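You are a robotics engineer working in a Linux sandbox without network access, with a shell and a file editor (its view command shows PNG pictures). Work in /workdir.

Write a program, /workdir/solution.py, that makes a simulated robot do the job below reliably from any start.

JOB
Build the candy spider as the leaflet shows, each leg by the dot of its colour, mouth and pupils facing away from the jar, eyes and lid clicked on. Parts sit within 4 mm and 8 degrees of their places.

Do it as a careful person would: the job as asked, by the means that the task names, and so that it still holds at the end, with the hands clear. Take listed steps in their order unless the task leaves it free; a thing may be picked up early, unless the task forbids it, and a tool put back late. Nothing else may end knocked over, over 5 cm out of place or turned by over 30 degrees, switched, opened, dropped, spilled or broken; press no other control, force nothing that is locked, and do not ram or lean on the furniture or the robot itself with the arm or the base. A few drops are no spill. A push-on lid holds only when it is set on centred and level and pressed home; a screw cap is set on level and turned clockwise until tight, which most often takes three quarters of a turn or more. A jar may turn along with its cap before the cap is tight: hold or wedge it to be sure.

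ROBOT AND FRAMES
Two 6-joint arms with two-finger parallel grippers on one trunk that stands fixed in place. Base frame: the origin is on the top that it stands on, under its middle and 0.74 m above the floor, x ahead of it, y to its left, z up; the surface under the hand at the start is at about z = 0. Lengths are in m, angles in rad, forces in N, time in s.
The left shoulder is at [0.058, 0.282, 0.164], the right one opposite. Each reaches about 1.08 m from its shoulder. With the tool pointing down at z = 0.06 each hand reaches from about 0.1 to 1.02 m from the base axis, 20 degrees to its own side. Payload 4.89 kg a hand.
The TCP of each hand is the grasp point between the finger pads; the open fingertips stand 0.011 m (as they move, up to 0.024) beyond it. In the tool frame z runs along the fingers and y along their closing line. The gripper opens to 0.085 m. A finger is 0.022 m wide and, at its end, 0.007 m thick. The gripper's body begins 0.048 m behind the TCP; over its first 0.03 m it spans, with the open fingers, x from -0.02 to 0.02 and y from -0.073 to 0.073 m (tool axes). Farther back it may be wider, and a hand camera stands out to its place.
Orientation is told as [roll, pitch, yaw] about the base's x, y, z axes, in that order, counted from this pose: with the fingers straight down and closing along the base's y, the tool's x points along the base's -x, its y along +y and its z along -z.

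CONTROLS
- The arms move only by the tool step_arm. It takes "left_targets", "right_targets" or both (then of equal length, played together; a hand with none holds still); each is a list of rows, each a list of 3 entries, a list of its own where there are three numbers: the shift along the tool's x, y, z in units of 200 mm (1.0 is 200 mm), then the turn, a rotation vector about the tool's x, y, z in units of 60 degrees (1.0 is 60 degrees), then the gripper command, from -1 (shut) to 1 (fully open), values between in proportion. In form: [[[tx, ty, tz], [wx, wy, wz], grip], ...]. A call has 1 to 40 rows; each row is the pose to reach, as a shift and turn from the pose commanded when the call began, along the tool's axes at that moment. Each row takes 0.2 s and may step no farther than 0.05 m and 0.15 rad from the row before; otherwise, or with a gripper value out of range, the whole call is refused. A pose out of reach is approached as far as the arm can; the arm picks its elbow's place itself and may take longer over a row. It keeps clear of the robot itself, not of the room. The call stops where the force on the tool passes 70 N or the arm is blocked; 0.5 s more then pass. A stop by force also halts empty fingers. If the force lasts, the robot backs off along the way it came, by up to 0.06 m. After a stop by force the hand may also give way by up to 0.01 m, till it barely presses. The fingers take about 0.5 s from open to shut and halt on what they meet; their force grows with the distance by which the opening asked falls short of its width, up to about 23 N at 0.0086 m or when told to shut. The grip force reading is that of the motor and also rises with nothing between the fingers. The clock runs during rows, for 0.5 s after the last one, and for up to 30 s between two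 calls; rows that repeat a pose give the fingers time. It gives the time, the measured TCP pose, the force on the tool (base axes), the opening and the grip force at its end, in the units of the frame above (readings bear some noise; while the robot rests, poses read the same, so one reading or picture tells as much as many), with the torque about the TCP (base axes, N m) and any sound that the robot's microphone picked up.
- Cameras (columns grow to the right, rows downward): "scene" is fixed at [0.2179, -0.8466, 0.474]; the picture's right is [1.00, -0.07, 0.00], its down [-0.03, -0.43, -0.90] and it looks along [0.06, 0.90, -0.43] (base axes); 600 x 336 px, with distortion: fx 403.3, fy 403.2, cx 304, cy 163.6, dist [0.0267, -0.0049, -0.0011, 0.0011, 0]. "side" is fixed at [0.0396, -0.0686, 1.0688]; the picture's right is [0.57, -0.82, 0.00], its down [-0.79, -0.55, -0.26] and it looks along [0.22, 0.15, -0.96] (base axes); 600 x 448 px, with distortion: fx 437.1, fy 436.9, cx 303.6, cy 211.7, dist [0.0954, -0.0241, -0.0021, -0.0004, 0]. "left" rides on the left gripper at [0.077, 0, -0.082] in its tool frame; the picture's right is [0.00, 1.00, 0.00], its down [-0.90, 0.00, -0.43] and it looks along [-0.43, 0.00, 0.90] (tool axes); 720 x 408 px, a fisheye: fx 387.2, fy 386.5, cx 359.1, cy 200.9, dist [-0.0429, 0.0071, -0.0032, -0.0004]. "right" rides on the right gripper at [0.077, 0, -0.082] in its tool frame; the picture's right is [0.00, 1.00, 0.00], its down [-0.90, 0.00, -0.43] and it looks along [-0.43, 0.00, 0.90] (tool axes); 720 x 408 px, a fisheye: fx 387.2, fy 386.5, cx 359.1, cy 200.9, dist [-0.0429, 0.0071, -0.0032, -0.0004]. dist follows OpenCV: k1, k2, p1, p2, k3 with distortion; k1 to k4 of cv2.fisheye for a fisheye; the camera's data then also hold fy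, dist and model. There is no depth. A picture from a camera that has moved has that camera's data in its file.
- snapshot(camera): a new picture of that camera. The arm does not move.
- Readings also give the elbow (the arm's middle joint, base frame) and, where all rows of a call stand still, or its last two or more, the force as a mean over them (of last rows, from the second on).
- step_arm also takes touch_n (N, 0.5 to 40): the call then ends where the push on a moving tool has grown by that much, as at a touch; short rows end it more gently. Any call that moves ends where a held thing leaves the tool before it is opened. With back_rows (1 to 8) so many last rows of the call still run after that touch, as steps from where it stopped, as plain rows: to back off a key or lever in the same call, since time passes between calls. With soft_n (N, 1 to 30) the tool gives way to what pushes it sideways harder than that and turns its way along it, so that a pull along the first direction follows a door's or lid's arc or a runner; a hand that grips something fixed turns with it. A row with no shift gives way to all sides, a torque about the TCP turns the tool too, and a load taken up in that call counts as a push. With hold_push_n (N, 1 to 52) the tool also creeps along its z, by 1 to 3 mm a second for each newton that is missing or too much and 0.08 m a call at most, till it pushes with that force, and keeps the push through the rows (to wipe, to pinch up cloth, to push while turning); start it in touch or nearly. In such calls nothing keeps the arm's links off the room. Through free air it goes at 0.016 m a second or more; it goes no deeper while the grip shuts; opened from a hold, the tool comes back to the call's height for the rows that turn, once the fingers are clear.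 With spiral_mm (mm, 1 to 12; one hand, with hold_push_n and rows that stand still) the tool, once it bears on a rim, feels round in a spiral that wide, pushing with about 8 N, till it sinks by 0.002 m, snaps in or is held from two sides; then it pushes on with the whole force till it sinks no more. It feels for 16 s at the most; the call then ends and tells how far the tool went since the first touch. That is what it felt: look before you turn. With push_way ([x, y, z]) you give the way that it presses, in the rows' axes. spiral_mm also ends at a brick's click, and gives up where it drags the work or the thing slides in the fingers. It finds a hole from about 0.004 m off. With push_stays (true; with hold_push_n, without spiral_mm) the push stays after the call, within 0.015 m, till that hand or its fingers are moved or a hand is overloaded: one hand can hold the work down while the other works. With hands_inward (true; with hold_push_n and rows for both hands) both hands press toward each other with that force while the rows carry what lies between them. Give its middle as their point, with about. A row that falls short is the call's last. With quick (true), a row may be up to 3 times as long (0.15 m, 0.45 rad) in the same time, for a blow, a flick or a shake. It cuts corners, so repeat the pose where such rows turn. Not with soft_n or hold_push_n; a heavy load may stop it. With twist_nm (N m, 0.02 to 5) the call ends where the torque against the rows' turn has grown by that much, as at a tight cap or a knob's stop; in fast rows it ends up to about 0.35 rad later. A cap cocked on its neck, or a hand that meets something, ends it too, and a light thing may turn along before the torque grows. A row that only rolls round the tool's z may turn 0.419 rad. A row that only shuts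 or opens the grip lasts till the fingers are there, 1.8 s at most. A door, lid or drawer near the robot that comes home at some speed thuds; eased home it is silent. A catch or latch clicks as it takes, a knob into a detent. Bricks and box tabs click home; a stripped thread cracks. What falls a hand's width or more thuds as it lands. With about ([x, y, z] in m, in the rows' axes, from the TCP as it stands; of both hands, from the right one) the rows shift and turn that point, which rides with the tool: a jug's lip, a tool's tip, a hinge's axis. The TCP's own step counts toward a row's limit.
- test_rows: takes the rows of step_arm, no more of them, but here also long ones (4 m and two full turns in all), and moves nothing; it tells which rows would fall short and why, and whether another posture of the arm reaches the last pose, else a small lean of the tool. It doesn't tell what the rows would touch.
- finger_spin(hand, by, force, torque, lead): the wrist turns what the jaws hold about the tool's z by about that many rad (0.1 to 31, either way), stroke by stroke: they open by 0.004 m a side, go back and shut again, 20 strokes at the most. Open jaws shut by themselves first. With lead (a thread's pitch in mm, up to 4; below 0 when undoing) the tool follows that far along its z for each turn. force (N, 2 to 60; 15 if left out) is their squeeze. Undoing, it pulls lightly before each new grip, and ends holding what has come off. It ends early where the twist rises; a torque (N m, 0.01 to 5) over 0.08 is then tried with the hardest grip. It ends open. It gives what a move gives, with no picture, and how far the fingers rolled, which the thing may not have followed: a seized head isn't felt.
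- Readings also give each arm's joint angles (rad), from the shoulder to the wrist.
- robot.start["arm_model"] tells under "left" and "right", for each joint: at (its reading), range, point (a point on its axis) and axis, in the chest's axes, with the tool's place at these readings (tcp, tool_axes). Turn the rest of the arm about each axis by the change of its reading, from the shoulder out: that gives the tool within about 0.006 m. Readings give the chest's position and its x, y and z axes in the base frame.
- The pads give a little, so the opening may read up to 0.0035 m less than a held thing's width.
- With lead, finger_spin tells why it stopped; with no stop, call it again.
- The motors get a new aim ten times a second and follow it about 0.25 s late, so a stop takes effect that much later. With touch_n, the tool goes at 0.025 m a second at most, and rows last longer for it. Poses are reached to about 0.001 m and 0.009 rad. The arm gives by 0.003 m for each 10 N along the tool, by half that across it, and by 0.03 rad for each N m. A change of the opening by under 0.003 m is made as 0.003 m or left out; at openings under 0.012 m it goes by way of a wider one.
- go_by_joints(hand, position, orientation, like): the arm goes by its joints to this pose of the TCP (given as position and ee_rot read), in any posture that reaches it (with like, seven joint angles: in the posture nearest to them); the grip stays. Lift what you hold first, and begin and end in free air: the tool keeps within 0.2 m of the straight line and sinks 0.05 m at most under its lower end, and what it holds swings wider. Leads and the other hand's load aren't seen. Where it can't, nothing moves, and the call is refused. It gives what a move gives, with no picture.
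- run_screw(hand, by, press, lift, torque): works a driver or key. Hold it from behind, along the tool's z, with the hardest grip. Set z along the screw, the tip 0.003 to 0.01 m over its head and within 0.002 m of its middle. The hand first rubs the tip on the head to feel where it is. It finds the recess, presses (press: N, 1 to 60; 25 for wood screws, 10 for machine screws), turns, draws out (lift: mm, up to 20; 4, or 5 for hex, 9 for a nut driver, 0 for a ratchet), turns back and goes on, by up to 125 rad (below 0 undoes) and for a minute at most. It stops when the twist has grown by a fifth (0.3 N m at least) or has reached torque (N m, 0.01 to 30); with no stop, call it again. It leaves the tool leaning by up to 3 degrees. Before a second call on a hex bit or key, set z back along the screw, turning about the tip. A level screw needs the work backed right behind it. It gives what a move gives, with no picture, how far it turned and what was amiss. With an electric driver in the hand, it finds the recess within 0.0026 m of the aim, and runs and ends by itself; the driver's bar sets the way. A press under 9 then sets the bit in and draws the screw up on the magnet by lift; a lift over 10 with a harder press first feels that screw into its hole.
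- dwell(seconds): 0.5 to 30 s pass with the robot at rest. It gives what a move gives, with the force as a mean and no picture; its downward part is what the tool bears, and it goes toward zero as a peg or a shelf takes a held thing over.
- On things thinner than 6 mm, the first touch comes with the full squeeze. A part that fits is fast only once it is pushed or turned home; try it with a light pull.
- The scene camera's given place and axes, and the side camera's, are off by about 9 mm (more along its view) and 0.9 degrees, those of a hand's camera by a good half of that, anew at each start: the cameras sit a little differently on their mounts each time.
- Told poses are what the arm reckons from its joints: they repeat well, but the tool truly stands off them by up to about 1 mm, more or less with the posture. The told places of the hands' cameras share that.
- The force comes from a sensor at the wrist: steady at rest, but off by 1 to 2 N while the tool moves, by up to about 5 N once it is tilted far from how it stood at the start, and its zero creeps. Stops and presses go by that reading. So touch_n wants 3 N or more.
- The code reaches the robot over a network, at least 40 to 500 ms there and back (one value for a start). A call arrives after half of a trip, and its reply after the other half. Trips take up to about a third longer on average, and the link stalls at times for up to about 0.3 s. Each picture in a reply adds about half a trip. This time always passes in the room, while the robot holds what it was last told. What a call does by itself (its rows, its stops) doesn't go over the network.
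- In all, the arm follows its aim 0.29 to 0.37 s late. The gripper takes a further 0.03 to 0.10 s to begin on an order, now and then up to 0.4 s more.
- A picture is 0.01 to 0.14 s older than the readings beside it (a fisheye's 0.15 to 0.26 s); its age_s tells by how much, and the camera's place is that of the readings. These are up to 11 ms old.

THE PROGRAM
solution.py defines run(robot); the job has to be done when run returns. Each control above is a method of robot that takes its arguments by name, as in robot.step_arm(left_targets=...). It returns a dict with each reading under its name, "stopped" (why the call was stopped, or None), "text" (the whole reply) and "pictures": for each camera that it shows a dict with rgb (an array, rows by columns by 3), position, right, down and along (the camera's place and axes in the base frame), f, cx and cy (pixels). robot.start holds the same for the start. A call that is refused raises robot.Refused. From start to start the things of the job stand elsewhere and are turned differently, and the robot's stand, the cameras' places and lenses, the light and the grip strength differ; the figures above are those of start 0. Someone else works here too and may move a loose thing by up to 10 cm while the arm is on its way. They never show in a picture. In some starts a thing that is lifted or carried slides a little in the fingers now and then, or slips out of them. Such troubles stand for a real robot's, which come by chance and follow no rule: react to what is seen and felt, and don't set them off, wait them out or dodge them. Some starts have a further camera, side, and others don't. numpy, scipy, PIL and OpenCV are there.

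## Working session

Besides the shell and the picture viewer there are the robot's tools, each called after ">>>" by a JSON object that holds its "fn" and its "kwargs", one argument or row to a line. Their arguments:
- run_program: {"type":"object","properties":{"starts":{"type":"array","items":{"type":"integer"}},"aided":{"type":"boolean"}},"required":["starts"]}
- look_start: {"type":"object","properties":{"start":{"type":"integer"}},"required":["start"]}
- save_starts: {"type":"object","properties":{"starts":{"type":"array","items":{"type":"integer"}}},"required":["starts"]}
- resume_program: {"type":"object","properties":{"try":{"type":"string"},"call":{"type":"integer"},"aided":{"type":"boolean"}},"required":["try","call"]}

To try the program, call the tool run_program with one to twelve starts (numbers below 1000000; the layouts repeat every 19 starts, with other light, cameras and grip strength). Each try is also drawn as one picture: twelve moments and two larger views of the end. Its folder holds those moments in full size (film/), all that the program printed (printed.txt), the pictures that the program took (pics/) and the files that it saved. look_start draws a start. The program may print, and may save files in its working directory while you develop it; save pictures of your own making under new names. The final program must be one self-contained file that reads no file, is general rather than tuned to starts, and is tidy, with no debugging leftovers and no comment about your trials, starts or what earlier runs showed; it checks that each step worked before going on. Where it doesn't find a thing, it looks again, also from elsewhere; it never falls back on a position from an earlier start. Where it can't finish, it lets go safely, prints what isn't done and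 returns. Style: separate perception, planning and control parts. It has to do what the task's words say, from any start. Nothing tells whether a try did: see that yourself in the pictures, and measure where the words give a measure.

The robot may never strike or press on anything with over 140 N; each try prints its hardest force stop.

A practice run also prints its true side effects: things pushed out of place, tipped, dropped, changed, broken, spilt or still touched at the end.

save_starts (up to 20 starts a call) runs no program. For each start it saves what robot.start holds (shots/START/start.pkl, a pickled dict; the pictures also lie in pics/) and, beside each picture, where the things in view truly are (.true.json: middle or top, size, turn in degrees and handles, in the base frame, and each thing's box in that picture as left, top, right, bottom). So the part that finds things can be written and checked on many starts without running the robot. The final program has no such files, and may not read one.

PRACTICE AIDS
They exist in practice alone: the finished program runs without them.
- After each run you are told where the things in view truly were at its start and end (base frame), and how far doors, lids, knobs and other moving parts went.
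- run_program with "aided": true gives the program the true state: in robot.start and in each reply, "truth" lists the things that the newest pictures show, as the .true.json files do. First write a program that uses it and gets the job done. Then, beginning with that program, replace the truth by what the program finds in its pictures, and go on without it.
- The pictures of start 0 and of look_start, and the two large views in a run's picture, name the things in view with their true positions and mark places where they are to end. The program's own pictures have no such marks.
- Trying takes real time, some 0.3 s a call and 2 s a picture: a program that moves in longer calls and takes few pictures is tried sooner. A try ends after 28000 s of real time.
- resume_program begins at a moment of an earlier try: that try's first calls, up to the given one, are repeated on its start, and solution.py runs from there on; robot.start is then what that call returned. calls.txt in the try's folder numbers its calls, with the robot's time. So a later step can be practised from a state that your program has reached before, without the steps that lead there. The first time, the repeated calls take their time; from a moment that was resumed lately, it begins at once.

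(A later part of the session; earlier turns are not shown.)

```bash
cd /workdir && cat src/3_*.py
```

```text
# ----------------------------------------------------------------------------------------------
# Perception
# ----------------------------------------------------------------------------------------------

NOMINAL_MOUNT = pose(rot([-0.3485, -0.3488, 1.5432]), [0.0769, 0.0, -0.0814])
UPRIGHT_BONUS = 0.04
SURE = 0.33
ROBOT_FEET = [(0.0, 0.0), (0.06, 0.42), (0.06, -0.42)]


@dataclass(eq=False)
class Thing:
    """A part at a known pose, and the part that it is seated on."""
    kind: Kind
    pose: np.ndarray
    base: 'Thing' = None

    @property
    def middle(self):
        return apply(self.pose, self.kind.model.middle)


class Scene:
    """What is known to be where."""

    def __init__(self):
        self.things = []
        self.board = None

    def move(self, thing, frame):
        """Give a part a new pose; what is seated on it goes along."""
        for other in self.things:
            if other.base is thing:
                self.move(other, frame @ inv(thing.pose) @ other.pose)
        thing.pose = frame

    def forget(self, thing):
        for other in [other for other in self.things if other.base is thing]:
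            self.forget(other)
        self.things.remove(thing)

    def solids(self, skip=()):
        """(model, pose) of every part and fixture."""
        found = [(thing.kind.model, thing.pose) for thing in self.things if thing not in skip]
        if self.board is not None:
            found += [(model, self.board) for model in STANDS + [LEAFLET]]
        return found

    @property
    def wall(self):
        """The x at which the table ends, at the wall behind the leaflet."""
        return 0.39 + (0.3 if self.board is None else self.board[0, 3])

    def floor(self, points, margin=0.0):
        """Height of the board or the table under points."""
        if self.board is None:
            return np.full(np.shape(points)[:-1], BOARD_TOP)
        local = apply(inv(self.board), points)
        return BOARD_TOP * ((abs(local[..., 0] - 0.02) < 0.16 + margin) & (abs(local[..., 1]) < 0.43 + margin))


class Camera:
    """A hand's fisheye camera: its place on the tool and its colour balance."""

    def __init__(self):
        self.mount = NOMINAL_MOUNT.copy()
        self.balance = None


class View:
    """One picture of a hand camera, with the grippers as they stood in it."""

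    def __init__(self, picture, camera, tool, grippers):
        self.rgb, self.camera, self.tool, self.grippers = picture['rgb'], camera, tool, grippers
        self.focal = np.array([picture['f'], picture['fy']])
        self.centre = np.array([picture['cx'], picture['cy']])
        self.bend = np.r_[np.asarray(picture['dist'])[::-1], 1.0]
        self.size = np.array(self.rgb.shape[1::-1])
        self.maps = {}

    @property
    def pose(self):
        return self.tool @ self.camera.mount

    def project(self, points, frame=None):
        """Pixels of points in the base frame, seen from this view's pose or from frame."""
        local = apply(inv(self.pose if frame is None else frame), points)
        off_axis = norm(local[..., :2]) + 1e-12
        angle = np.arctan2(off_axis, local[..., 2])
        scale = angle * np.polyval(self.bend, np.minimum(angle, 1.3) ** 2) / off_axis
        return local[..., :2] * scale[..., None] * self.focal + self.centre

    def rays(self, pixels):
        flat = (pixels - self.centre) / self.focal
        bent = angle = norm(flat) + 1e-12
        for _ in range(6):
            angle = bent / np.polyval(self.bend, angle ** 2)
        local = np.concatenate([flat * (np.sin(angle) / bent)[..., None], np.cos(angle)[..., None]], -1)
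        return local @ self.pose[:3, :3].T

    def shows(self, pixels, border=2):
        return ((pixels > border) & (pixels < self.size - 1 - border)).all(-1)

    def image(self):
        """The picture, smoothed and scaled so that the lit board is about 1 in each channel."""
        image = cv2.GaussianBlur(self.rgb.astype(np.float32), (0, 0), 0.7) / self.camera.balance
        return image / np.percentile(image[:300:4, ::4].mean(2), 75).astype(np.float32)

    def likeness(self, colour):
        """For each pixel, from 0 to 1, how well it passes for the colour."""
        if colour not in self.maps:
            self.maps[colour] = self.classify(colour).astype(np.float32)
        return self.maps[colour]

    def classify(self, colour):
        red, green, blue = np.log(self.image + 0.06).transpose(2, 0, 1)
        warm, cold, light = red - green, blue - green, self.image.max(2)
        if colour == PURPLE:
            return ramp(cold, 0.22, 0.42) * ramp(warm, 0.0, 0.1)
        if colour == ORANGE:
            return ramp(warm + 0.5 * cold, 0.15, 0.27) * ramp(cold, 0.04, -0.06) * ramp(light, 0.2, 0.35)
        if colour == RED:
            return ramp(warm, 0.45, 0.7) * ramp(cold, 0.3, 0.15) * ramp(cold, -0.25, -0.1)
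        if colour == DARK:
            grey = ramp(np.hypot(warm, cold - 0.1), 0.36, 0.22)
            return ramp(self.image[..., 0] - np.clip(cold, 0, 0.25), 0.56, 0.34) * grey
        if colour == GREEN:
            return ramp(-warm, 0.04, 0.12) * ramp(-cold, 0.0, 0.08) * ramp(light, 0.25, 0.4)
        if colour == CANDY:
            return self.gaudiness(warm, cold)
        if colour in (GLASS, WHITE):
            return np.full_like(light, 0.5)
        if colour == GLINT:
            return closed(self.likeness(DARK), 15) - self.likeness(DARK)
        if colour == WEB:
            return ramp(cv2.GaussianBlur(self.likeness(GLINT), (0, 0), 3), 0.05, 0.25)
        return ramp(light / (closed(light, 33) + 0.01), 0.85, 0.6)

    def prominence(self, colour):
        """A map in which parts of the colour stand out from the table and the board."""
        if colour == WHITE:
            red, green, blue = self.image.transpose(2, 0, 1) + 0.01
            return 2 * blue * ramp(green / red, 0.75, 0.9) * ramp(green / blue, 0.6, 0.75)
        if colour == GREEN:
            return np.minimum(6 * cv2.GaussianBlur(self.likeness(GREEN), (0, 0), 5), 1)
        return closed(self.likeness(colour), 7)

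    def gaudiness(self, warm, cold):
        """Where the hues round a pixel spread in every direction, as they do among the sweets."""
        size = 0.005 * self.focal[0] / max(self.pose[2, 3] - 0.04, 0.15)

        def mean(values):
            return cv2.GaussianBlur(values, (0, 0), size)

        warm, cold = warm * (self.image.max(2) > 0.3), cold * (self.image.max(2) > 0.3)
        a, b = mean(warm * warm) - mean(warm) ** 2, mean(cold * cold) - mean(cold) ** 2
        c = mean(warm * cold) - mean(warm) * mean(cold)
        spread = np.sqrt(np.maximum((a + b) / 2 - np.hypot((a - b) / 2, c), 0))
        return cv2.erode(closed(ramp(spread, 0.02, 0.045), 3 * size), disc(1.5 * size))

    def uncovered(self, solids):
        """1 for the pixels that show neither a gripper nor any of the solids, else 0."""
        mask = np.ones(self.rgb.shape[:2], np.uint8)
        for model, frame in self.grippers + list(solids):
            for corners in model.corners:
                points = apply(frame, corners)
                if len(points) <= 8:
                    points = np.vstack([points, ((points[:, None] + points) / 2).reshape(-1, 3)])
                points = points[unit(points - self.pose[:3, 3]) @ self.pose[:3, 2] > 0.25]
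                if len(points) > 2:
                    cv2.fillConvexPoly(mask, cv2.convexHull(self.project(points).round().astype(np.int32)), 0)
        return cv2.erode(mask, np.ones((5, 5), np.uint8), borderValue=0).astype(np.float32)


def disc(size):
    return cv2.getStructuringElement(cv2.MORPH_ELLIPSE, (int(size) | 1,) * 2)


def closed(image, size):
    """The image with its dark specks and lines, up to size, filled in."""
    return cv2.morphologyEx(image, cv2.MORPH_CLOSE, disc(size))


def sample(image, pixels):
    """Values of an image at an array of pixels (rows by columns by 2)."""
    return cv2.remap(image, pixels.astype(np.float32), None, cv2.INTER_LINEAR, borderMode=cv2.BORDER_REPLICATE)


def table_grid(x, y, z, step):
    """Points of a level rectangle, rows along x and columns along y."""
    return np.stack(np.meshgrid(np.arange(*x, step), np.arange(*y, step), [z], indexing='ij'), -1)[:, :, 0]


def balance_colours(views):
    """Take the board, which fills the middle of the table, as each camera's grey."""
    grid = table_grid((0.22, 0.48), (-0.3, 0.3), BOARD_TOP, 0.01)
    for camera in {view.camera for view in views}:
        seen = [(view.rgb, view.project(grid)) for view in views if view.camera is camera]
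        colours = np.vstack([sample(rgb, pixels)[views[0].shows(pixels)] for rgb, pixels in seen]).astype(np.float32)
        colours = colours[(colours.mean(1) > np.percentile(colours.mean(1), 40)) & (colours.max(1) < 253)]
        camera.balance = np.median(colours / colours.mean(1, keepdims=True), axis=0)


def sightings(cue, views, solids):
    """Places where the pictures show the cue's patch, the clearest first."""
    grid = table_grid((0.0, 0.7), (-0.66, 0.64), cue.height, cue.radius / 4)
    total, weight = np.zeros((2,) + grid.shape[:2])
    for view in views:
        pixels, distance = view.project(grid), norm(grid - view.pose[:3, 3])
        image = cv2.GaussianBlur(view.prominence(cue.colour), (0, 0), 1.5)
        size = (cue.radius * view.focal[0] / distance)[..., None]
        inner, outer = (np.sort([sample(image, pixels + size * scale * heading(azimuth)[:2]) for azimuth in circle(10)], 0)
                        for scale in (0.55, 1.5))
        seen = view.shows(pixels) * (sample(cv2.blur(view.uncovered(solids), (15, 15)), pixels) * 0.35 / distance) ** 4
        total += seen * (inner[3:7].mean(0) - outer[-3])
        weight += seen
    score = cv2.GaussianBlur(total / (weight + 0.15), (0, 0), 1)
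    for foot in ROBOT_FEET:
        score[norm(grid[..., :2] - foot) < 0.085] = 0
    peaks = (score == cv2.dilate(score, np.ones((9, 9), np.uint8))) & (score > 0.12)
    return list(grid[peaks][np.argsort(-score[peaks])])


class ColourScore:
    """Rates many poses of a model at once by how much of it lies on pixels of the right colours."""

    def __init__(self, model, views, solids):
        self.model, self.views = model, views
        self.points, self.colours, shown = model.spots
        shares = {colour: shown[:, self.colours == colour].sum() / shown.sum() for colour in set(self.colours)}
        self.shown = shown / np.sqrt([shares[colour] for colour in self.colours])
        self.shown /= self.shown.sum(1).mean()
        self.masks = [view.uncovered(solids) for view in views]
        self.maps = [{colour: (2 * cv2.GaussianBlur(view.likeness(colour), (0, 0), 1.0) - 1) * mask for colour in shares}
                     for view, mask in zip(views, self.masks)]

    def __call__(self, poses):
        points = self.points @ poses[:, :3, :3].transpose(0, 2, 1) + poses[:, None, :3, 3]
        total = np.zeros(len(poses))
        for view, maps in zip(self.views, self.maps):
            sight = np.einsum('hji,hj->hi', poses[:, :3, :3], view.pose[:3, 3] - points.mean(1))
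            weights, pixels = self.shown[(sight @ SIGHTS.T).argmax(1)], view.project(points)
            for colour, image in maps.items():
                own = self.colours == colour
                total += (weights[:, own] * sample(image, pixels[:, own])).sum(1)
        return total / len(self.views)


class ShadeScore:
    """Rates poses of an eye by how much of its light and dark the pupil, the glint and the hole explain."""

    MARKS = ((unit(np.array([11, 0, 0.5])), 0.61, -1.5), (unit(np.array([11, -1.9, 2.4])), 0.14, 1.3), (-Z, 0.34, -0.6))

    def __init__(self, model, views, solids):
        self.model = model
        self.maps = [(view, view.uncovered(solids), np.log(view.image.mean(2) + 0.05)) for view in views]

    def __call__(self, poses):
        """The poses must share one middle."""
        middle, gain, total = apply(poses[0], self.model.middle), np.zeros(len(poses)), 1.0
        for view, mask, image in self.maps:
            normals = spread_directions(1500)
            normals = normals[normals @ unit(view.pose[:3, 3] - middle) > 0.35]
            pixels = view.project(middle + 0.011 * normals)[None]
            free = sample(mask, pixels)[0] > 0.9
            normals, shade = normals[free], sample(image, pixels)[0, free]
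            marks = sum(depth * ramp(poses[:, :3, :3] @ way @ normals.T, np.cos(size + 0.05), np.cos(size - 0.05))
                        for way, size, depth in self.MARKS)
            smooth = np.linalg.qr(np.column_stack([np.ones(len(normals)), normals]))[0]
            shade, marks = shade - shade @ smooth @ smooth.T, marks - marks @ smooth @ smooth.T
            gain += 2 * marks @ shade - (marks ** 2).sum(1)
            total += shade @ shade
        return gain / total


def jostled(poses, middle, shift, turn, random):
    """Each of the poses, moved at random about the model's middle by about shift and turn (per axis)."""
    moved = poses.copy()
    moved[:, :3, :3] = rot(random.normal(size=(len(poses), 3)) * turn) @ poses[:, :3, :3]
    moved[:, :3, 3] += (poses[:, :3, :3] - moved[:, :3, :3]) @ middle + random.normal(size=(len(poses), 3)) * shift
    return moved


def resting_poses(kind, place, floor, spread, count, upright, random):
    """Random poses in which a part might rest on the floor, with its middle near place."""
    downs = [-Z] if upright else kind.lies_on
    axes = np.array([rot(swing(down, -Z)) for down in downs])
    heights = floor - (axes[:, 2] @ kind.model.outline.T).min(1)
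    chosen = random.integers(len(axes), size=count)
    poses = np.tile(np.eye(4), (count, 1, 1))
    poses[:, :3, :3] = rot(random.uniform(0, 2 * np.pi, (count, 1)) * Z) @ axes[chosen]
    poses[:, :3, 3] = place + random.uniform(-spread, spread, (count, 3)) - poses[:, :3, :3] @ kind.model.middle
    poses[:, 2, 3] = heights[chosen]
    return poses


def climb(score, poses, keep, shift, turn):
    """The best few distinct ones of the poses, each moved uphill on the score; the best first."""
    model, random, best = score.model, np.random.default_rng(0), []
    landmarks = model.middle + model.radius * np.array([Z, -Z] if model.round else [Z, -Z, X, -X])
    for candidate in poses[np.argsort(-score(poses))[:300]]:
        if len(best) < keep and all(norm(apply(candidate, landmarks) - apply(other, landmarks)).max() > 0.5 * model.radius
                                    for other in best):
            best.append(candidate)
    best, rows = np.array(best), np.arange(len(best))
    for scale in 0.75 ** np.arange(8):
        tries = jostled(np.repeat(best, 30, axis=0), model.middle, shift * scale, turn * scale, random)
        tries[::30] = best
        values = score(tries).reshape(-1, 30)
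        best = tries[rows * 30 + values.argmax(1)]
    return best[np.argsort(-values.max(1))]


class Outline:
    """The visible outline of a model's pieces in one view, and the picture's edges across it."""

    def __init__(self, view, model, frame, solids, reach):
        self.view = view
        self.points, self.normals, pieces = self.trace(model, frame)
        self.pixels = view.project(apply(frame, self.points))
        keep = view.shows(self.pixels, 4) & self.visible(model, frame, solids, pieces) & (model.colours[pieces] != WEB)
        self.points, self.normals, self.pixels = self.points[keep], self.normals[keep], self.pixels[keep]
        self.pieces, self.colours = pieces[keep], model.colours[pieces[keep]]
        self.offsets = np.arange(-4 * int(reach), 4 * int(reach) + 1) / 4
        self.edges = self.find_edges() if keep.any() else np.zeros((0, len(self.offsets)))

    def trace(self, model, frame):
        points, normals, pieces = [], [], []
        for index, corners in enumerate(model.corners):
            pixels = self.view.project(apply(frame, corners))
            ring = cv2.convexHull(pixels.astype(np.float32), returnPoints=False)[:, 0]
            sides = pixels[np.roll(ring, -1)] - pixels[ring]
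            lengths = norm(sides) + 1e-9
            ends = np.cumsum(lengths)
            count = int(np.clip(ends[-1] / 2.5, 8, 150))
            marks = (np.arange(count) + 0.5) / count * ends[-1]
            side = np.searchsorted(ends, marks)
            back = ((ends[side] - marks) / lengths[side])[:, None]
            points.append(corners[ring[side]] * back + corners[np.roll(ring, -1)[side]] * (1 - back))
            normals.append(unit(sides[side][:, ::-1] * (1, -1)))
            pieces += [index] * count
        return np.vstack(points), np.vstack(normals), np.array(pieces)

    def visible(self, model, frame, solids, pieces):
        """Whether each point is in sight and borders on another colour."""
        origin = self.view.pose[:3, 3]
        inner, outer = (self.view.rays(self.pixels + self.normals * step) for step in (-0.7, 1.5))
        own, beside = (model.depths(apply(inv(frame), origin), rays @ frame[:3, :3]) for rays in (inner, outer))
        distance = norm(apply(frame, self.points) - origin)
        keep = (own.argmin(1) == pieces) & (np.isinf(beside.min(1)) | (model.colours[beside.argmin(1)] != model.colours[pieces]))
        for other, place in self.view.grippers + list(solids):
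            middle = apply(place, other.middle) - origin
            near = np.flatnonzero(keep & (norm(np.cross(inner, middle)) < other.radius + 2 * MM))
            for rays in (inner, outer) if len(near) else ():
                keep[near] &= other.depths(apply(inv(place), origin), rays[near] @ place[:3, :3]).min(1) > distance[near]
        return keep

    def find_edges(self):
        """For each point and offset, from 0 to 1, how likely the piece's edge lies there."""
        steps = np.arange(self.offsets[0] - 3, self.offsets[-1] + 3.1, 0.25)
        lines = self.pixels[:, None] + self.normals[:, None] * steps[:, None]
        shades = np.sqrt(sample(self.view.image, lines))
        contrast = norm(shades[:, 6:] - shades[:, :-6])[:, 8:-8]
        middle = contrast[:, 1:-1]
        edges = (middle > contrast[:, :-2]) * (middle >= contrast[:, 2:]) * middle ** 2 / (middle ** 2 + 0.022 ** 2)
        sweet = np.isin(self.colours, (CANDY, GLASS))
        if sweet.any():
            beyond = cv2.dilate(np.pad(middle[sweet], ((0, 0), (0, 12)))[:, 12:], np.ones((1, 41), np.uint8), anchor=(0, 0))
            edges[sweet] *= np.minimum(1.5 * middle[sweet] ** 2 / (middle[sweet] ** 2 + beyond ** 2 + 1e-9), 1)
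        for colour in set(self.colours) - {CANDY, GLASS, WHITE}:
            own = self.colours == colour
            like = sample(self.view.likeness(colour), lines[own])
            strongest = cv2.dilate(middle[own], np.ones((1, 25), np.uint8))
            edges[own] *= np.clip(0.1 + 1.5 * (like[:, 3:-21] - like[:, 21:-3]), 0, 1) * middle[own] / (strongest + 1e-6)
        return edges

    def slopes(self, frame, pivot):
        """How far each point moves across the outline (px) for each of six small moves about pivot."""
        moves = [pivot @ twist(step) @ inv(pivot) @ frame for step in np.eye(6) * 1e-4]
        return np.column_stack([((self.view.project(apply(moved, self.points)) - self.pixels) * self.normals).sum(1) / 1e-4
                                for moved in moves])

    def match(self, expected, blur):
        """The offset of the edge near each expected offset, and the trust in it."""
        weights = self.edges * np.exp(-0.5 * ((self.offsets - expected[:, None]) / blur) ** 2)
        mass = weights.sum(1) + 1e-9
        return weights @ self.offsets / mass, np.minimum(mass, 1.0)


def best_shift(outlines, slopes, ranges):
    """The shift within ranges (per axis) that lays the outlines on the most edges."""
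    axes = [np.linspace(-size, size, 2 * int(min(size / MM, 7)) + 1) * (size >= MM) for size in ranges]
    shifts = np.array(list(itertools.product(*axes)))
    total = np.zeros(len(shifts))
    for outline, slope in zip(outlines, slopes):
        spread = np.minimum(outline.edges @ np.exp(-0.5 * ((outline.offsets[:, None] - outline.offsets) / 1.3) ** 2), 1)
        columns = ((slope[::2, :3] @ shifts.T - outline.offsets[0]) * 4).round().astype(int)
        total += np.take_along_axis(spread[::2], columns.clip(0, len(outline.offsets) - 1), 1).sum(0)
    return shifts[np.argmax(total * (1 - 0.05 * norm(shifts / np.maximum(ranges, MM)) ** 2))]


@dataclass
class Fit:
    """A fitted pose, and the share of its outline that lies on edges."""
    pose: np.ndarray
    support: float
    outlines: list
    merit: float = 0.0


def fit_edges(model, start, views, solids, slack, axes=None):
    """Move a model from start till its outline lies on the pictures' edges.

    slack tells how far start may be off, along and about axes (those of the base if left out).
    """
    slack, frame, moved = np.array(slack, float), start, np.zeros(6)
    scale = max(view.focal[0] / norm(view.pose[:3, 3] - apply(start, model.middle)) for view in views)
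    wide = np.clip(1.3 * scale * slack[:3].max(), 6, 24)
    for reach, blurs in ((wide, (2.5, 2.0, 2.0, 1.5, 1.5)), (5, (2.0, 1.5, 1.5, 1.2, 1.0)), (3, (1.0, 1.0, 0.8, 0.8))):
        pivot = pose(axes, apply(frame, model.middle))
        outlines = [Outline(view, model, frame, solids, reach) for view in views]
        slopes = [outline.slopes(frame, pivot) for outline in outlines]
        step = np.r_[best_shift(outlines, slopes, slack[:3]) if reach > 5 else np.zeros(3), 0, 0, 0]
        for blur in blurs:
            offsets, trust = np.hstack([outline.match(slope @ step, blur) for outline, slope in zip(outlines, slopes)])
            weighted = np.vstack(slopes).T * trust * 0.5
            step = np.linalg.solve(weighted @ np.vstack(slopes) + np.diag(slack ** -2), weighted @ offsets - moved / slack ** 2)
        frame, moved = pivot @ twist(step) @ inv(pivot) @ frame, moved + step
    return Fit(frame, trust.sum() / (len(trust) + 10), outlines)


def level_slack(shift, turn, height=0.5 * MM):
    """The slack of a part that stands upright at a known height."""
    return shift, shift, height, 0.004, 0.004, turn


def free_slack(shift, turn):
    return shift, shift, shift, turn, turn, turn


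def locate(kind, place, spread, views, solids, floors, hint=None):
    """Fit a part with its middle within spread of place: at hint, or resting on one of the floors, upright or not."""
    model, random, slack, fits = kind.model, np.random.default_rng(0), 6 * MM, []
    if kind is EYE:
        globe = fit_edges(GLOBE, pose(None, place), views, solids, (spread, spread, spread, MM, MM, MM))
        place, spread, slack = globe.pose[:3, 3], 0.0, 1.5 * MM
    score = (ShadeScore if kind is EYE else ColourScore)(model, views, solids)

    def rate(start, slack, bonus=0.0):
        fit = fit_edges(model, start, views, solids, slack)
        fit.colour = score(fit.pose[None])[0]
        fit.merit = fit.support + 0.5 * fit.colour + bonus
        if bonus or not kind.stands or tilt_of(fit.pose) > kind.wobble:
            fits.append(fit)
            fits.sort(key=lambda fit: -fit.merit)

    if hint is not None:
        rate(hint, level_slack(3 * MM, 0.1, 2 * MM), UPRIGHT_BONUS)
    for floor in floors if kind.stands else ():
        poses = resting_poses(kind, place, floor, spread, 500, True, random)
        for start in climb(score, poses, 1 if model.round else 2, spread / 4 * (X + Y), 0.2 * Z):
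            rate(start, level_slack(slack, 0.15), UPRIGHT_BONUS)
    if kind is not BODY:
        poses = resting_poses(kind, place, floors[0], spread, 3000, False, random)
        if kind is EYE:
            poses[:, :3, 3] = place - poses[:, :3, :3] @ model.middle
        for start in climb(score, poses, 10, spread / 4, 0.2)[:4]:
            rate(start, free_slack(slack, 0.15))
    for _ in range(8):
        if tilt_of(fits[0].pose) > kind.wobble and kind is not EYE:
            rate(jostled(fits[0].pose[None], model.middle, MM, 0.1, random)[0], free_slack(4 * MM, 0.15))
    return fits


def refit(kind, start, views, solids, shift, turn):
    """Fit a part that is expected at start, but may have shifted and turned by about so much."""
    model = kind.model
    if kind is EYE:
        return fit_edges(model, start, views, solids, free_slack(shift, 0.005))
    score = ColourScore(model, views, solids)
    guesses = jostled(np.tile(start, (400, 1, 1)), model.middle, shift, turn, np.random.default_rng(0))
    fits = [fit_edges(model, guess, views, solids, free_slack(3 * MM, 0.04))
            for guess in (start, climb(score, guesses, 2, shift / 2, turn / 2)[0])]
    return fits[1] if fits[1].support > fits[0].support + 0.03 else fits[0]


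def register(views, body, solids):
    """Fit the body in the first view, and shift the other views so that they show it there too."""
    fits = [fit_edges(BODY.model, body, [view], solids, level_slack(4 * MM, 0.04, 0.1 * MM)) for view in views]
    for view, fit in zip(views[1:], fits[1:]):
        if min(fit.support, fits[0].support) > SURE:
            view.tool = fits[0].pose @ inv(fit.pose) @ view.tool
    return fits[0] if fits[0].support > SURE else max(fits, key=lambda fit: fit.support)


def leg_in_stand(stand, views, solids):
    """The kind of leg that the pictures show in a stand, or None."""
    guesses = jostled(np.tile(stand, (30, 1, 1)), 0 * Z, (MM, MM, 0), 0.03 * Z, np.random.default_rng(0))
    scores = {kind: ColourScore(kind.model, views, solids)(guesses).max() for kind in LEGS.values()}
    return max(scores, key=scores.get) if max(scores.values()) > 0 else None


def dot_colours(body, views):
    """The colour of the dot by each of the body's leg holes."""
    dots = apply(body, [0.0255 * heading(azimuth) for azimuth, _ in LEG_PLACES])
    votes = [sum(sample(view.likeness(colour), view.project(dots)[None])[0] for view in views) for colour in LEGS]
    return [list(LEGS)[index] for index in np.argmax(votes, axis=0)]


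def calibrate(camera, views, body):
    """Find the camera's true place on its tool from views of the body's dots; gives the body's pose."""
    matches, random = [], np.random.default_rng(0)
    for view in views:
        score = ColourScore(BODY.model, [view], [])
        guesses = jostled(np.tile(body, (400, 1, 1)), 0 * Z, (0.012, 0.012, 0), 0.03 * Z, random)
        guess = climb(score, guesses, 2, np.array([3, 3, 6]) * MM, 0.02 * Z)[0]
        fit = fit_edges(BODY.model, guess, [view], [], (3 * MM, 3 * MM, 5 * MM, 0.02, 0.02, 0.05))
        outline = Outline(view, BODY.model, fit.pose, [], 3)
        offsets, trust = outline.match(np.zeros(len(outline.points)), 1.0)
        dots = outline.colours != DARK
        if dots.sum() > 40 and trust[dots].mean() > 0.4:
            found = outline.pixels + outline.normals * offsets[:, None]
            matches.append((view, outline.points[dots], outline.normals[dots], found[dots], np.sqrt(trust[dots])))
    if len(matches) < 5:
        return None

    def placed(values):
        return pose(rot(Z * values[9]), values[6:9])

    def misses(values):
        mount = NOMINAL_MOUNT @ twist(values[:6])
        rows = [((view.project(apply(placed(values), points), view.tool @ mount) - found) * normals).sum(1) * trust
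                for view, points, normals, found, trust in matches]
        return np.concatenate(rows + [[(values[8] - BODY_TOP) / (0.3 * MM)]])

    values = np.r_[np.zeros(6), body[:3, 3], np.arctan2(body[1, 0], body[0, 0])]
    for loss in ('linear', 'soft_l1'):
        values = least_squares(misses, values, x_scale=MM, loss=loss, f_scale=0.5).x
    camera.mount = NOMINAL_MOUNT @ twist(values[:6])
    camera.misses = misses(values)
    return placed(values)
```

```bash
cd /workdir && cat src/4_*.py
```

```text
# ----------------------------------------------------------------------------------------------
# Planning
# ----------------------------------------------------------------------------------------------

SIDES = {'left': 1, 'right': -1}
ROLL_LIMIT = 2.98
SELF_GAP = 0.025
LINK_GAP = 0.012
OPEN = 0.085
RELEASE = 0.008
APPROACH = 0.045
HOVER = 0.005


def chain(*capsules):
    """Balls (x, y, z, radius) along capsules (one end, other end, radius)."""
    balls = []
    for a, b, radius in capsules:
        shares = np.linspace(0, 1, int(norm(b - a) / 0.03) + 2)[:, None]
        balls.append(np.hstack([a + shares * (b - a), np.full_like(shares, radius)]))
    return np.vstack(balls)


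def box_gap(boxes, frame, points):
    """Distance of each point from the nearest of the boxes, which lie in frame."""
    local = apply(inv(frame), points)[:, None]
    outside = np.maximum(boxes[:, 0] - local, local - boxes[:, 1])
    return (norm(np.maximum(outside, 0)) + np.minimum(outside.max(2), 0)).min(1)


def ball_gap(a, b):
    return (norm(a[:, None, :3] - b[:, :3]) - a[:, 3:] - b[:, 3]).min()


POST = chain((np.zeros(3), Z * 1.0, 0.05))


@dataclass(eq=False)
class Slot:
    """A place in the spider: the kind of part, the slot that it sits on, its pose there, and the part in it."""
    name: str
    kind: Kind
    base: 'Slot' = None
    seat: np.ndarray = None
    thing: Thing = None

    @property
    def pose(self):
        return self.base.thing.pose @ self.seat


def leaflet_steps(body, colours):
    """The spider's slots in the order of the leaflet, given the colours of the dots."""
    base = Slot('body', BODY, thing=body)
    jar = Slot('jar', JAR, base, pose(None, (0.078, 0, -0.016)))
    head = Slot('head', HEAD, base, pose(rot(Z * np.pi), (-0.064, 0, 0)))
    legs = [Slot(f'{kind.name} at {np.degrees(azimuth):.0f} degrees', kind, base, pose(rot(Z * azimuth), 0.038 * heading(azimuth)))
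            for colour, kind in LEGS.items() for (azimuth, _), dot in zip(LEG_PLACES, colours) if dot == colour]
    eyes = [Slot(f'{side} eye', EYE, head, pose(None, (0.003, 0.0127 * sign, 0.0444))) for side, sign in SIDES.items()]
    return [jar, Slot('lid', LID, jar, pose(None, (0, 0, 0.0665))), *legs, head, *eyes]


@dataclass(eq=False)
class Move:
    """Which hand takes a part how, with the fingers how far open, and where it puts it."""
    hand: 'Hand'
    grip: Grip
    opening: float
    goal: np.ndarray


class Posture:
    """Where an arm's links lie for a pose of its tool."""

    def __init__(self, side, tool):
        self.sign, self.pointing = SIDES[side], tool[:3, 2]
        self.shoulder = np.array([0.06, 0.42 * self.sign, 0.164])
        self.wrist = tool[:3, 3] - 0.242 * self.pointing
        out = self.wrist - self.shoulder
        radius = max(np.hypot(out[0], out[1]), 0.134)
        self.ahead = heading(np.arctan2(out[1], out[0]) + self.sign * np.arcsin(0.134 / radius))
        sideways = np.cross(self.pointing, np.cross(Z, self.ahead))
        self.wrist_axis = unit(sideways)
        self.roll = np.arctan2(-tool[:3, 1] @ self.wrist_axis, -tool[:3, 0] @ self.wrist_axis)
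        self.knuckle = self.wrist - 0.1 * self.wrist_axis
        self.span = np.array([self.ahead, Z]) @ (self.knuckle - self.shoulder)
        self.reachable = (radius > 0.15 and 0.168 < norm(self.span) < 0.805 and norm(sideways) > 0.35
                          and self.wrist_axis @ self.ahead > 0.2 and abs(self.roll) < ROLL_LIMIT)

    def axes(self, roll):
        """The tool's axes with the last joint at roll."""
        across = np.cross(self.pointing, self.wrist_axis)
        x = np.sin(roll) * across - np.cos(roll) * self.wrist_axis
        return np.column_stack([x, np.cross(self.pointing, x), self.pointing])

    def balls(self):
        """The arm as balls: its root (foot, shoulder, upper arm), its middle, and its wrist."""
        reach, inward = norm(self.span), self.sign * np.cross(self.ahead, Z)
        rise = np.arctan2(*self.span[::-1]) + np.arccos(np.clip((0.027 + reach ** 2) / (0.85 * reach), -1, 1))
        upper = np.cos(rise) * self.ahead + np.sin(rise) * Z
        top, elbow, joint = self.shoulder, self.shoulder + 0.425 * upper, self.knuckle - 0.127 * inward
        root = chain((top - 0.164 * Z, top + 0.02 * Z, 0.06), (top + 0.038 * inward, top + 0.158 * inward, 0.06),
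                     (top + 0.138 * inward, top + 0.138 * inward + 0.4 * upper, 0.05))
        middle = chain((elbow + 0.027 * inward, elbow + 0.147 * inward, 0.055), (elbow + 0.007 * inward, joint, 0.038),
                       (joint - 0.02 * inward, joint + 0.12 * inward, 0.04))
        wrist = chain((self.knuckle, self.wrist, 0.04),
                      (self.wrist - 0.02 * self.pointing, self.wrist + 0.1 * self.pointing, 0.04))
        return root, middle, wrist


class Planner:
    """Chooses poses and paths that the arms can take without touching anything."""

    def __init__(self, scene, hands):
        self.scene, self.hands = scene, hands
        self.failed = []

    def room(self, hand, tool, opening, skip=(), load=None, partner=None):
        """The least gap round the gripper (and its load) at tool; negative where the arm can't go.

        partner is (tool, opening) of the other hand, where that is to stand elsewhere than now.
        """
        posture, boxes = Posture(hand.side, tool), gripper_boxes(round(opening / MM))
        if not posture.reachable:
            return -1.0
        other_tool, other_opening = partner or (hand.other.tool, hand.other.width)
        root, middle, wrist = posture.balls
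        limbs = np.vstack([middle, wrist])
        other = np.vstack(Posture(hand.other.side, other_tool).balls + (POST,))
        robot = np.vstack([root, other])
        corners = apply(tool, gripper_model(round(opening / MM)).outline)
        if (min((box_gap(boxes, tool, robot[:, :3]) - robot[:, 3]).min(), ball_gap(limbs, other), ball_gap(wrist, root))
                < SELF_GAP or (limbs[:, 2] - limbs[:, 3]).min() < 2 * LINK_GAP or abs(limbs[:, 1]).max() > 0.8):
            return -1.0
        gaps = [0.05, (corners[:, 2] - self.scene.floor(corners, 0.01)).min() + 1.5 * MM,
                self.scene.wall - max(corners[:, 0].max(), (limbs[:, 0] + limbs[:, 3]).max())]
        cargo = None
        if load is not None:
            cargo = apply(tool @ load.hold, load.thing.kind.model.skin[::4])
            gaps += [(cargo[:, 2] - BOARD_TOP).min(), (norm(cargo[:, None] - robot[:, :3]) - robot[:, 3]).min()]
        solids = self.scene.solids(skip) + [(gripper_model(round(other_opening / MM)), other_tool)]
        for model, frame in solids:
            gaps.append(self.gap_to(model, frame, boxes, tool, limbs, cargo))
        return min(gaps)

    @staticmethod
    def gap_to(model, frame, boxes, tool, limbs, cargo):
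        """The least gap between one solid and a gripper, its arm and its cargo."""
        middle, least = apply(frame, model.middle), 0.05
        if box_gap(boxes, tool, middle[None])[0] < model.radius + least:
            local = inv(frame) @ tool
            near = model.skin[norm(model.skin - apply(local, -0.06 * Z)) < 0.16]
            least = box_gap(boxes, local, near).min(initial=least)
        near = limbs[norm(limbs[:, :3] - middle) < model.radius + 0.1]
        if len(near):
            distances = model.tree.query(apply(inv(frame), near[:, :3]), distance_upper_bound=0.12)[0]
            least = min(least, (distances - near[:, 3]).min() - LINK_GAP)
        if cargo is not None and norm(cargo - middle).min() < model.radius + 0.03:
            least = min(least, model.tree.query(apply(inv(frame), cargo), distance_upper_bound=0.03)[0].min())
        return least

    @staticmethod
    def glide(side, start, end):
        """Poses from start to end: the TCP goes straight and the last joint turns evenly."""
        rolls = Posture(side, start).roll, Posture(side, end).roll
        lean = swing(start[:3, 2], end[:3, 2])
        count = int(max(gap(start, end)[0] / 0.025, (abs(rolls[1] - rolls[0]) + norm(lean)) / 0.12)) + 1
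        poses = []
        for share in np.arange(1, count + 1) / count:
            tool = pose(rot(lean * share) @ start[:3, :3], start[:3, 3] + share * (end[:3, 3] - start[:3, 3]))
            poses.append(pose(Posture(side, tool).axes(rolls[0] + share * (rolls[1] - rolls[0])), tool[:3, 3]))
        return poses

    def route(self, hand, goal):
        """Poses that lead the hand to goal through free air, or None."""
        skip = [hand.load.thing] if hand.load else []
        opening = hand.width if hand.load else hand.opening

        def room(tool):
            return self.room(hand, tool, opening, skip, hand.load)

        ends = [(tool, room(tool)) for tool in (hand.tool, goal)]

        def clear(tool):
            needed = min([0.015] + [spare - 1.5 * MM + 0.1 * gap(tool, end)[0] for end, spare in ends if spare > -0.5])
            return room(tool) >= needed or (ends[0][1] < -0.5 and gap(tool, hand.tool)[0] < 0.03)

        for stops in self.detours(hand, goal):
            if all(map(clear, stops)):
                stops = [hand.tool] + stops + [goal]
                poses = [tool for a, b in zip(stops, stops[1:]) for tool in self.glide(hand.side, a, b)]
                if all(map(clear, poses[::4])) and all(map(clear, poses)):
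                    return poses
        return None

    @staticmethod
    def detours(hand, goal):
        """Lists of stops on the way to goal, the plainest first."""
        start, sign = hand.tool, SIDES[hand.side]
        yield []
        for height in (0.13, 0.18, 0.23, 0.3, 0.36):
            raised = [shifted(tool, Z * (height - tool[2, 3])) for tool in (start, goal) if tool[2, 3] < height]
            if raised:
                yield raised
        rolls = [Posture(hand.side, tool).roll for tool in (start, goal)]
        for lift, x, y, z in itertools.product((0.0, 0.05, 0.1), (0.38, 0.3, 0.48), (0.15, 0.35, 0.0), (0.2, 0.3)):
            hub = pose(DOWN, (x, y * sign, z))
            hubs = [pose(Posture(hand.side, hub).axes(roll), hub[:3, 3]) for roll in rolls]
            yield [shifted(start, lift * Z)] + hubs + [shifted(goal, lift * Z)]

    def view_pose(self, hand, target, direction, distance):
        """A tool pose from which the camera looks at target from direction, or None."""
        place = target + direction * distance
        facing = rot(swing(-Z, -direction)) @ DOWN
        now = Posture(hand.side, hand.tool).roll
        tools = [pose(facing @ rot(Z * roll) @ rot(-0.08 * X), place) @ inv(hand.camera.mount) for roll in circle(12)]
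        tools.sort(key=lambda tool: abs(Posture(hand.side, tool).roll - now) + 3 * (1 + tool[2, 2]))
        for tool in tools:
            if self.room(hand, tool, OPEN) > 0.018 and self.sight_free(hand, tool, place, target):
                return tool
        return None

    def exposure(self, hand, thing, place):
        """The share of a part that nothing hides from place."""
        skin = thing.kind.model.skin
        points = apply(thing.pose, skin[::len(skin) // 24])
        rays, free = unit(points - place), np.ones(len(points), bool)
        for model, frame in self.scene.solids([thing]) + [(gripper_model(round(hand.other.width / MM)), hand.other.tool)]:
            if norm(np.cross(rays, apply(frame, model.middle) - place)).min() < model.radius:
                free &= model.depths(apply(inv(frame), place), rays @ frame[:3, :3]).min(1) > norm(points - place)
        return free.mean()

    def viewpoints(self, hand, thing, distance, used=(), wanted=None):
        """Yield tool poses that show a part well, each from a direction far from those used.

        The first is near the wanted direction; without one, near where the camera is now.
        """
        target, used = thing.middle, list(used)
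        directions = [heading(azimuth, tilt) for tilt in (0.45, 0.75, 1.0) for azimuth in circle(12)] + [heading(0, 0.05)]
        left = [(direction, self.exposure(hand, thing, target + direction * distance)) for direction in directions]
        near = unit(apply(hand.tool, hand.camera.mount[:3, 3]) - target)

        def worth(option):
            direction, shown = option
            if used:
                return 2 * shown - max(0.2, *(used @ direction)) + 0.1 * direction @ near
            return 2 * shown + direction @ (near if wanted is None else 2 * wanted)

        while left:
            left.sort(key=worth)
            direction = left.pop()[0]
            tools = (self.view_pose(hand, target, direction, distance * scale) for scale in (1.0, 1.25, 1.6))
            tool = next((tool for tool in tools if tool is not None), None)
            if tool is not None:
                yield tool
                used.append(direction)

    def overview_poses(self, hand, attempt):
        """Tool poses from which the camera looks down on the hand's half of the table, others at each attempt."""
        level = rot(Z * (0, 1.2, -1.2)[attempt] * SIDES[hand.side]) @ rot(swing(DOWN @ hand.camera.mount[:3, 2], -Z)) @ DOWN
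        eye = level @ hand.camera.mount[:3, 3]
        places = (((0.42, 0.42), (0.4, 0.14), (0.14, 0.1), (0.23, 0.42)),
                  ((0.5, 0.52), (0.48, 0.28), (0.32, 0.28), (0.3, 0.0), (0.16, 0.2), (0.3, 0.54)),
                  ((0.38, 0.56), (0.5, 0.36), (0.42, 0.06), (0.18, 0.02), (0.22, 0.28), (0.24, 0.56)))[attempt]
        return [pose(level, (x - eye[0], y * SIDES[hand.side] - eye[1], 0.32 - 0.04 * attempt)) for x, y in places]

    def calibration_poses(self, hand, target):
        """Tool poses that show target at many places in the picture and from many sides."""
        poses = []
        for x, y, distance, yaw, lean in ((0, 0.11, 0.24, 0, -0.15), (0, -0.11, 0.24, 0, -0.15), (0.04, 0, 0.17, 0, -0.15),
                                          (-0.03, 0, 0.27, 0, 0.2), (0.04, 0, 0.2, 1.57, 0.25), (-0.04, 0, 0.2, 1.57, -0.25),
                                          (0.04, 0, 0.2, -1.57, 0.25), (-0.04, 0, 0.2, -1.57, -0.25)):
            axes = rot(Z * yaw) @ rot(-Y * lean) @ DOWN
            eye = pose(axes) @ NOMINAL_MOUNT
            poses.append(pose(axes, target + (x, y, 0) - eye[:3, 2] * distance - eye[:3, 3]))
        return [tool for tool in poses if self.room(hand, tool, OPEN) > 0.015]

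    def sight_free(self, hand, tool, place, target):
        balls = np.vstack([Posture(hand.side, tool).balls[0], *Posture(hand.other.side, hand.other.tool).balls])
        return ball_gap(chain((place, target, 0.015)), balls) > 0

    def parking(self, hand):
        return pose(DOWN, (0.36, 0.47 * SIDES[hand.side], 0.33))

    def hover(self, kind, goal):
        """The pose of a part just clear above goal."""
        return shifted(goal, Z * (kind.stroke + HOVER))

    def can_handle(self, hand, thing, grip, frame, opening, margin):
        """Whether the open gripper fits round a part at frame and on its way there, and can lift it clear."""
        tool, parked = frame @ grip.tool(), (self.parking(hand.other), OPEN)
        load = Load(thing, grip, inv(grip.tool()))
        return (all(self.room(hand, shifted(tool, -back * tool[:3, 2]), opening, [thing], None, parked) > margin
                    for back in (0, APPROACH, APPROACH / 2))
                and self.room(hand, self.hover(thing.kind, frame) @ grip.tool(), grip.width, [thing], load, parked) > 0)

    def choose(self, thing, goals, steepest, focus, holder=None):
        """The best Move of a part to one of the goals, with the tool at most steepest from upright there; or None.

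        The camera is to be on the side of focus. A holder keeps the grip that it has.
        """
        grips = [holder.load.grip] if holder else [grip for grip in thing.kind.grips if thing.pose[2, :3] @ grip.pointing < -0.35]
        hands = [holder] if holder else self.hands
        if not grips or not goals:
            return None
        tools = np.array([grip.tool() for grip in grips])
        ends = np.array(goals) @ tools[:, None]
        leans = np.arccos(np.clip(-ends[..., 2, 2], -1, 1))
        own = np.array([grip.cost for grip in grips]) + np.arccos(np.clip(-(thing.pose @ tools)[:, 2, 2], -1, 1)) ** 2
        costs = own[:, None] + leans ** 2 + 2 * norm((ends @ NOMINAL_MOUNT[:, 3])[..., :2] - focus[:2])
        costs = np.array([np.where(leans < steepest, costs, np.inf) - 0.5 * SIDES[hand.side] * thing.middle[1]
                          + np.array([self.failed.count((hand, grip)) for grip in grips])[:, None] for hand in hands])
        order = np.argsort(costs, axis=None)[:np.isfinite(costs).sum()]

        @functools.lru_cache(None)
        def opening_for(hand, grip, margin):
            if holder:
                return grip.width
            openings = (min(grip.width + spare, OPEN) for spare in (0.024, 0.016, 0.01))
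            return next((opening for opening in openings if self.can_handle(hand, thing, grip, thing.pose, opening, margin)), None)

        for margin in (2.5 * MM, 0.5 * MM):
            for h, g, index in zip(*np.unravel_index(order, costs.shape)):
                hand, grip, opening = hands[h], grips[g], opening_for(hands[h], grips[g], margin)
                if opening and self.can_handle(hand, thing, grip, goals[index], grip.width + RELEASE, margin):
                    return Move(hand, grip, opening, goals[index])
        return None

    def to_seat(self, thing, slot, holder=None):
        """A Move of a part into its slot, or None."""
        goals = [slot.pose @ pose(rot(Z * turn)) for turn in circle(12 if thing.kind.model.round else 1)]
        return self.choose(thing, goals, 0.3 if thing.kind.clicks else 0.6, slot.base.thing.pose[:3, 3], holder)

    def to_rest(self, thing, holder=None):
        """A Move that leaves a part in a stand, upright on the board, or at least less upside down; or None."""
        kind, place = thing.kind, thing.middle
        others = np.vstack([apply(frame, model.skin[::5]) for model, frame in self.scene.solids([thing])])
        if not kind.stands:
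            stands = [self.scene.board @ stand for stand in LEG_STANDS]
            empty = [stand for stand in stands if norm(others - apply(stand, 0.012 * Z)).min() > 0.009]
            return self.choose(thing, empty, 1.05, place, holder)
        spots = apply(self.scene.board, table_grid((-0.09, 0.14), (-0.38, 0.39), BOARD_TOP, 0.02).reshape(-1, 3))
        free = cKDTree(others[:, :2]).query(spots[:, :2])[0]
        worth = np.minimum(free, 0.1) - 0.1 * norm(spots - place) - (free < kind.model.radius + 0.015)
        chosen = []
        for spot in spots[np.argsort(-worth)]:
            if len(chosen) < 4 and all(norm(spot - other) > 0.07 for other in chosen):
                chosen.append(spot)
        postures = [[-Z]]
        if tilt_of(thing.pose) > 1.9:
            postures.append([heading(azimuth, 1.65) for azimuth in circle(24)])
        for downs in postures:
            axes = [rot(Z * turn) @ rot(swing(down, -Z)) for down in downs for turn in circle(12)]
            goals = [pose(a, spot - Z * (kind.model.outline @ a[2]).min()) for a in axes for spot in chosen]
            move = self.choose(thing, goals, 1.2, place, holder)
            if move:
                return move
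        return None
```

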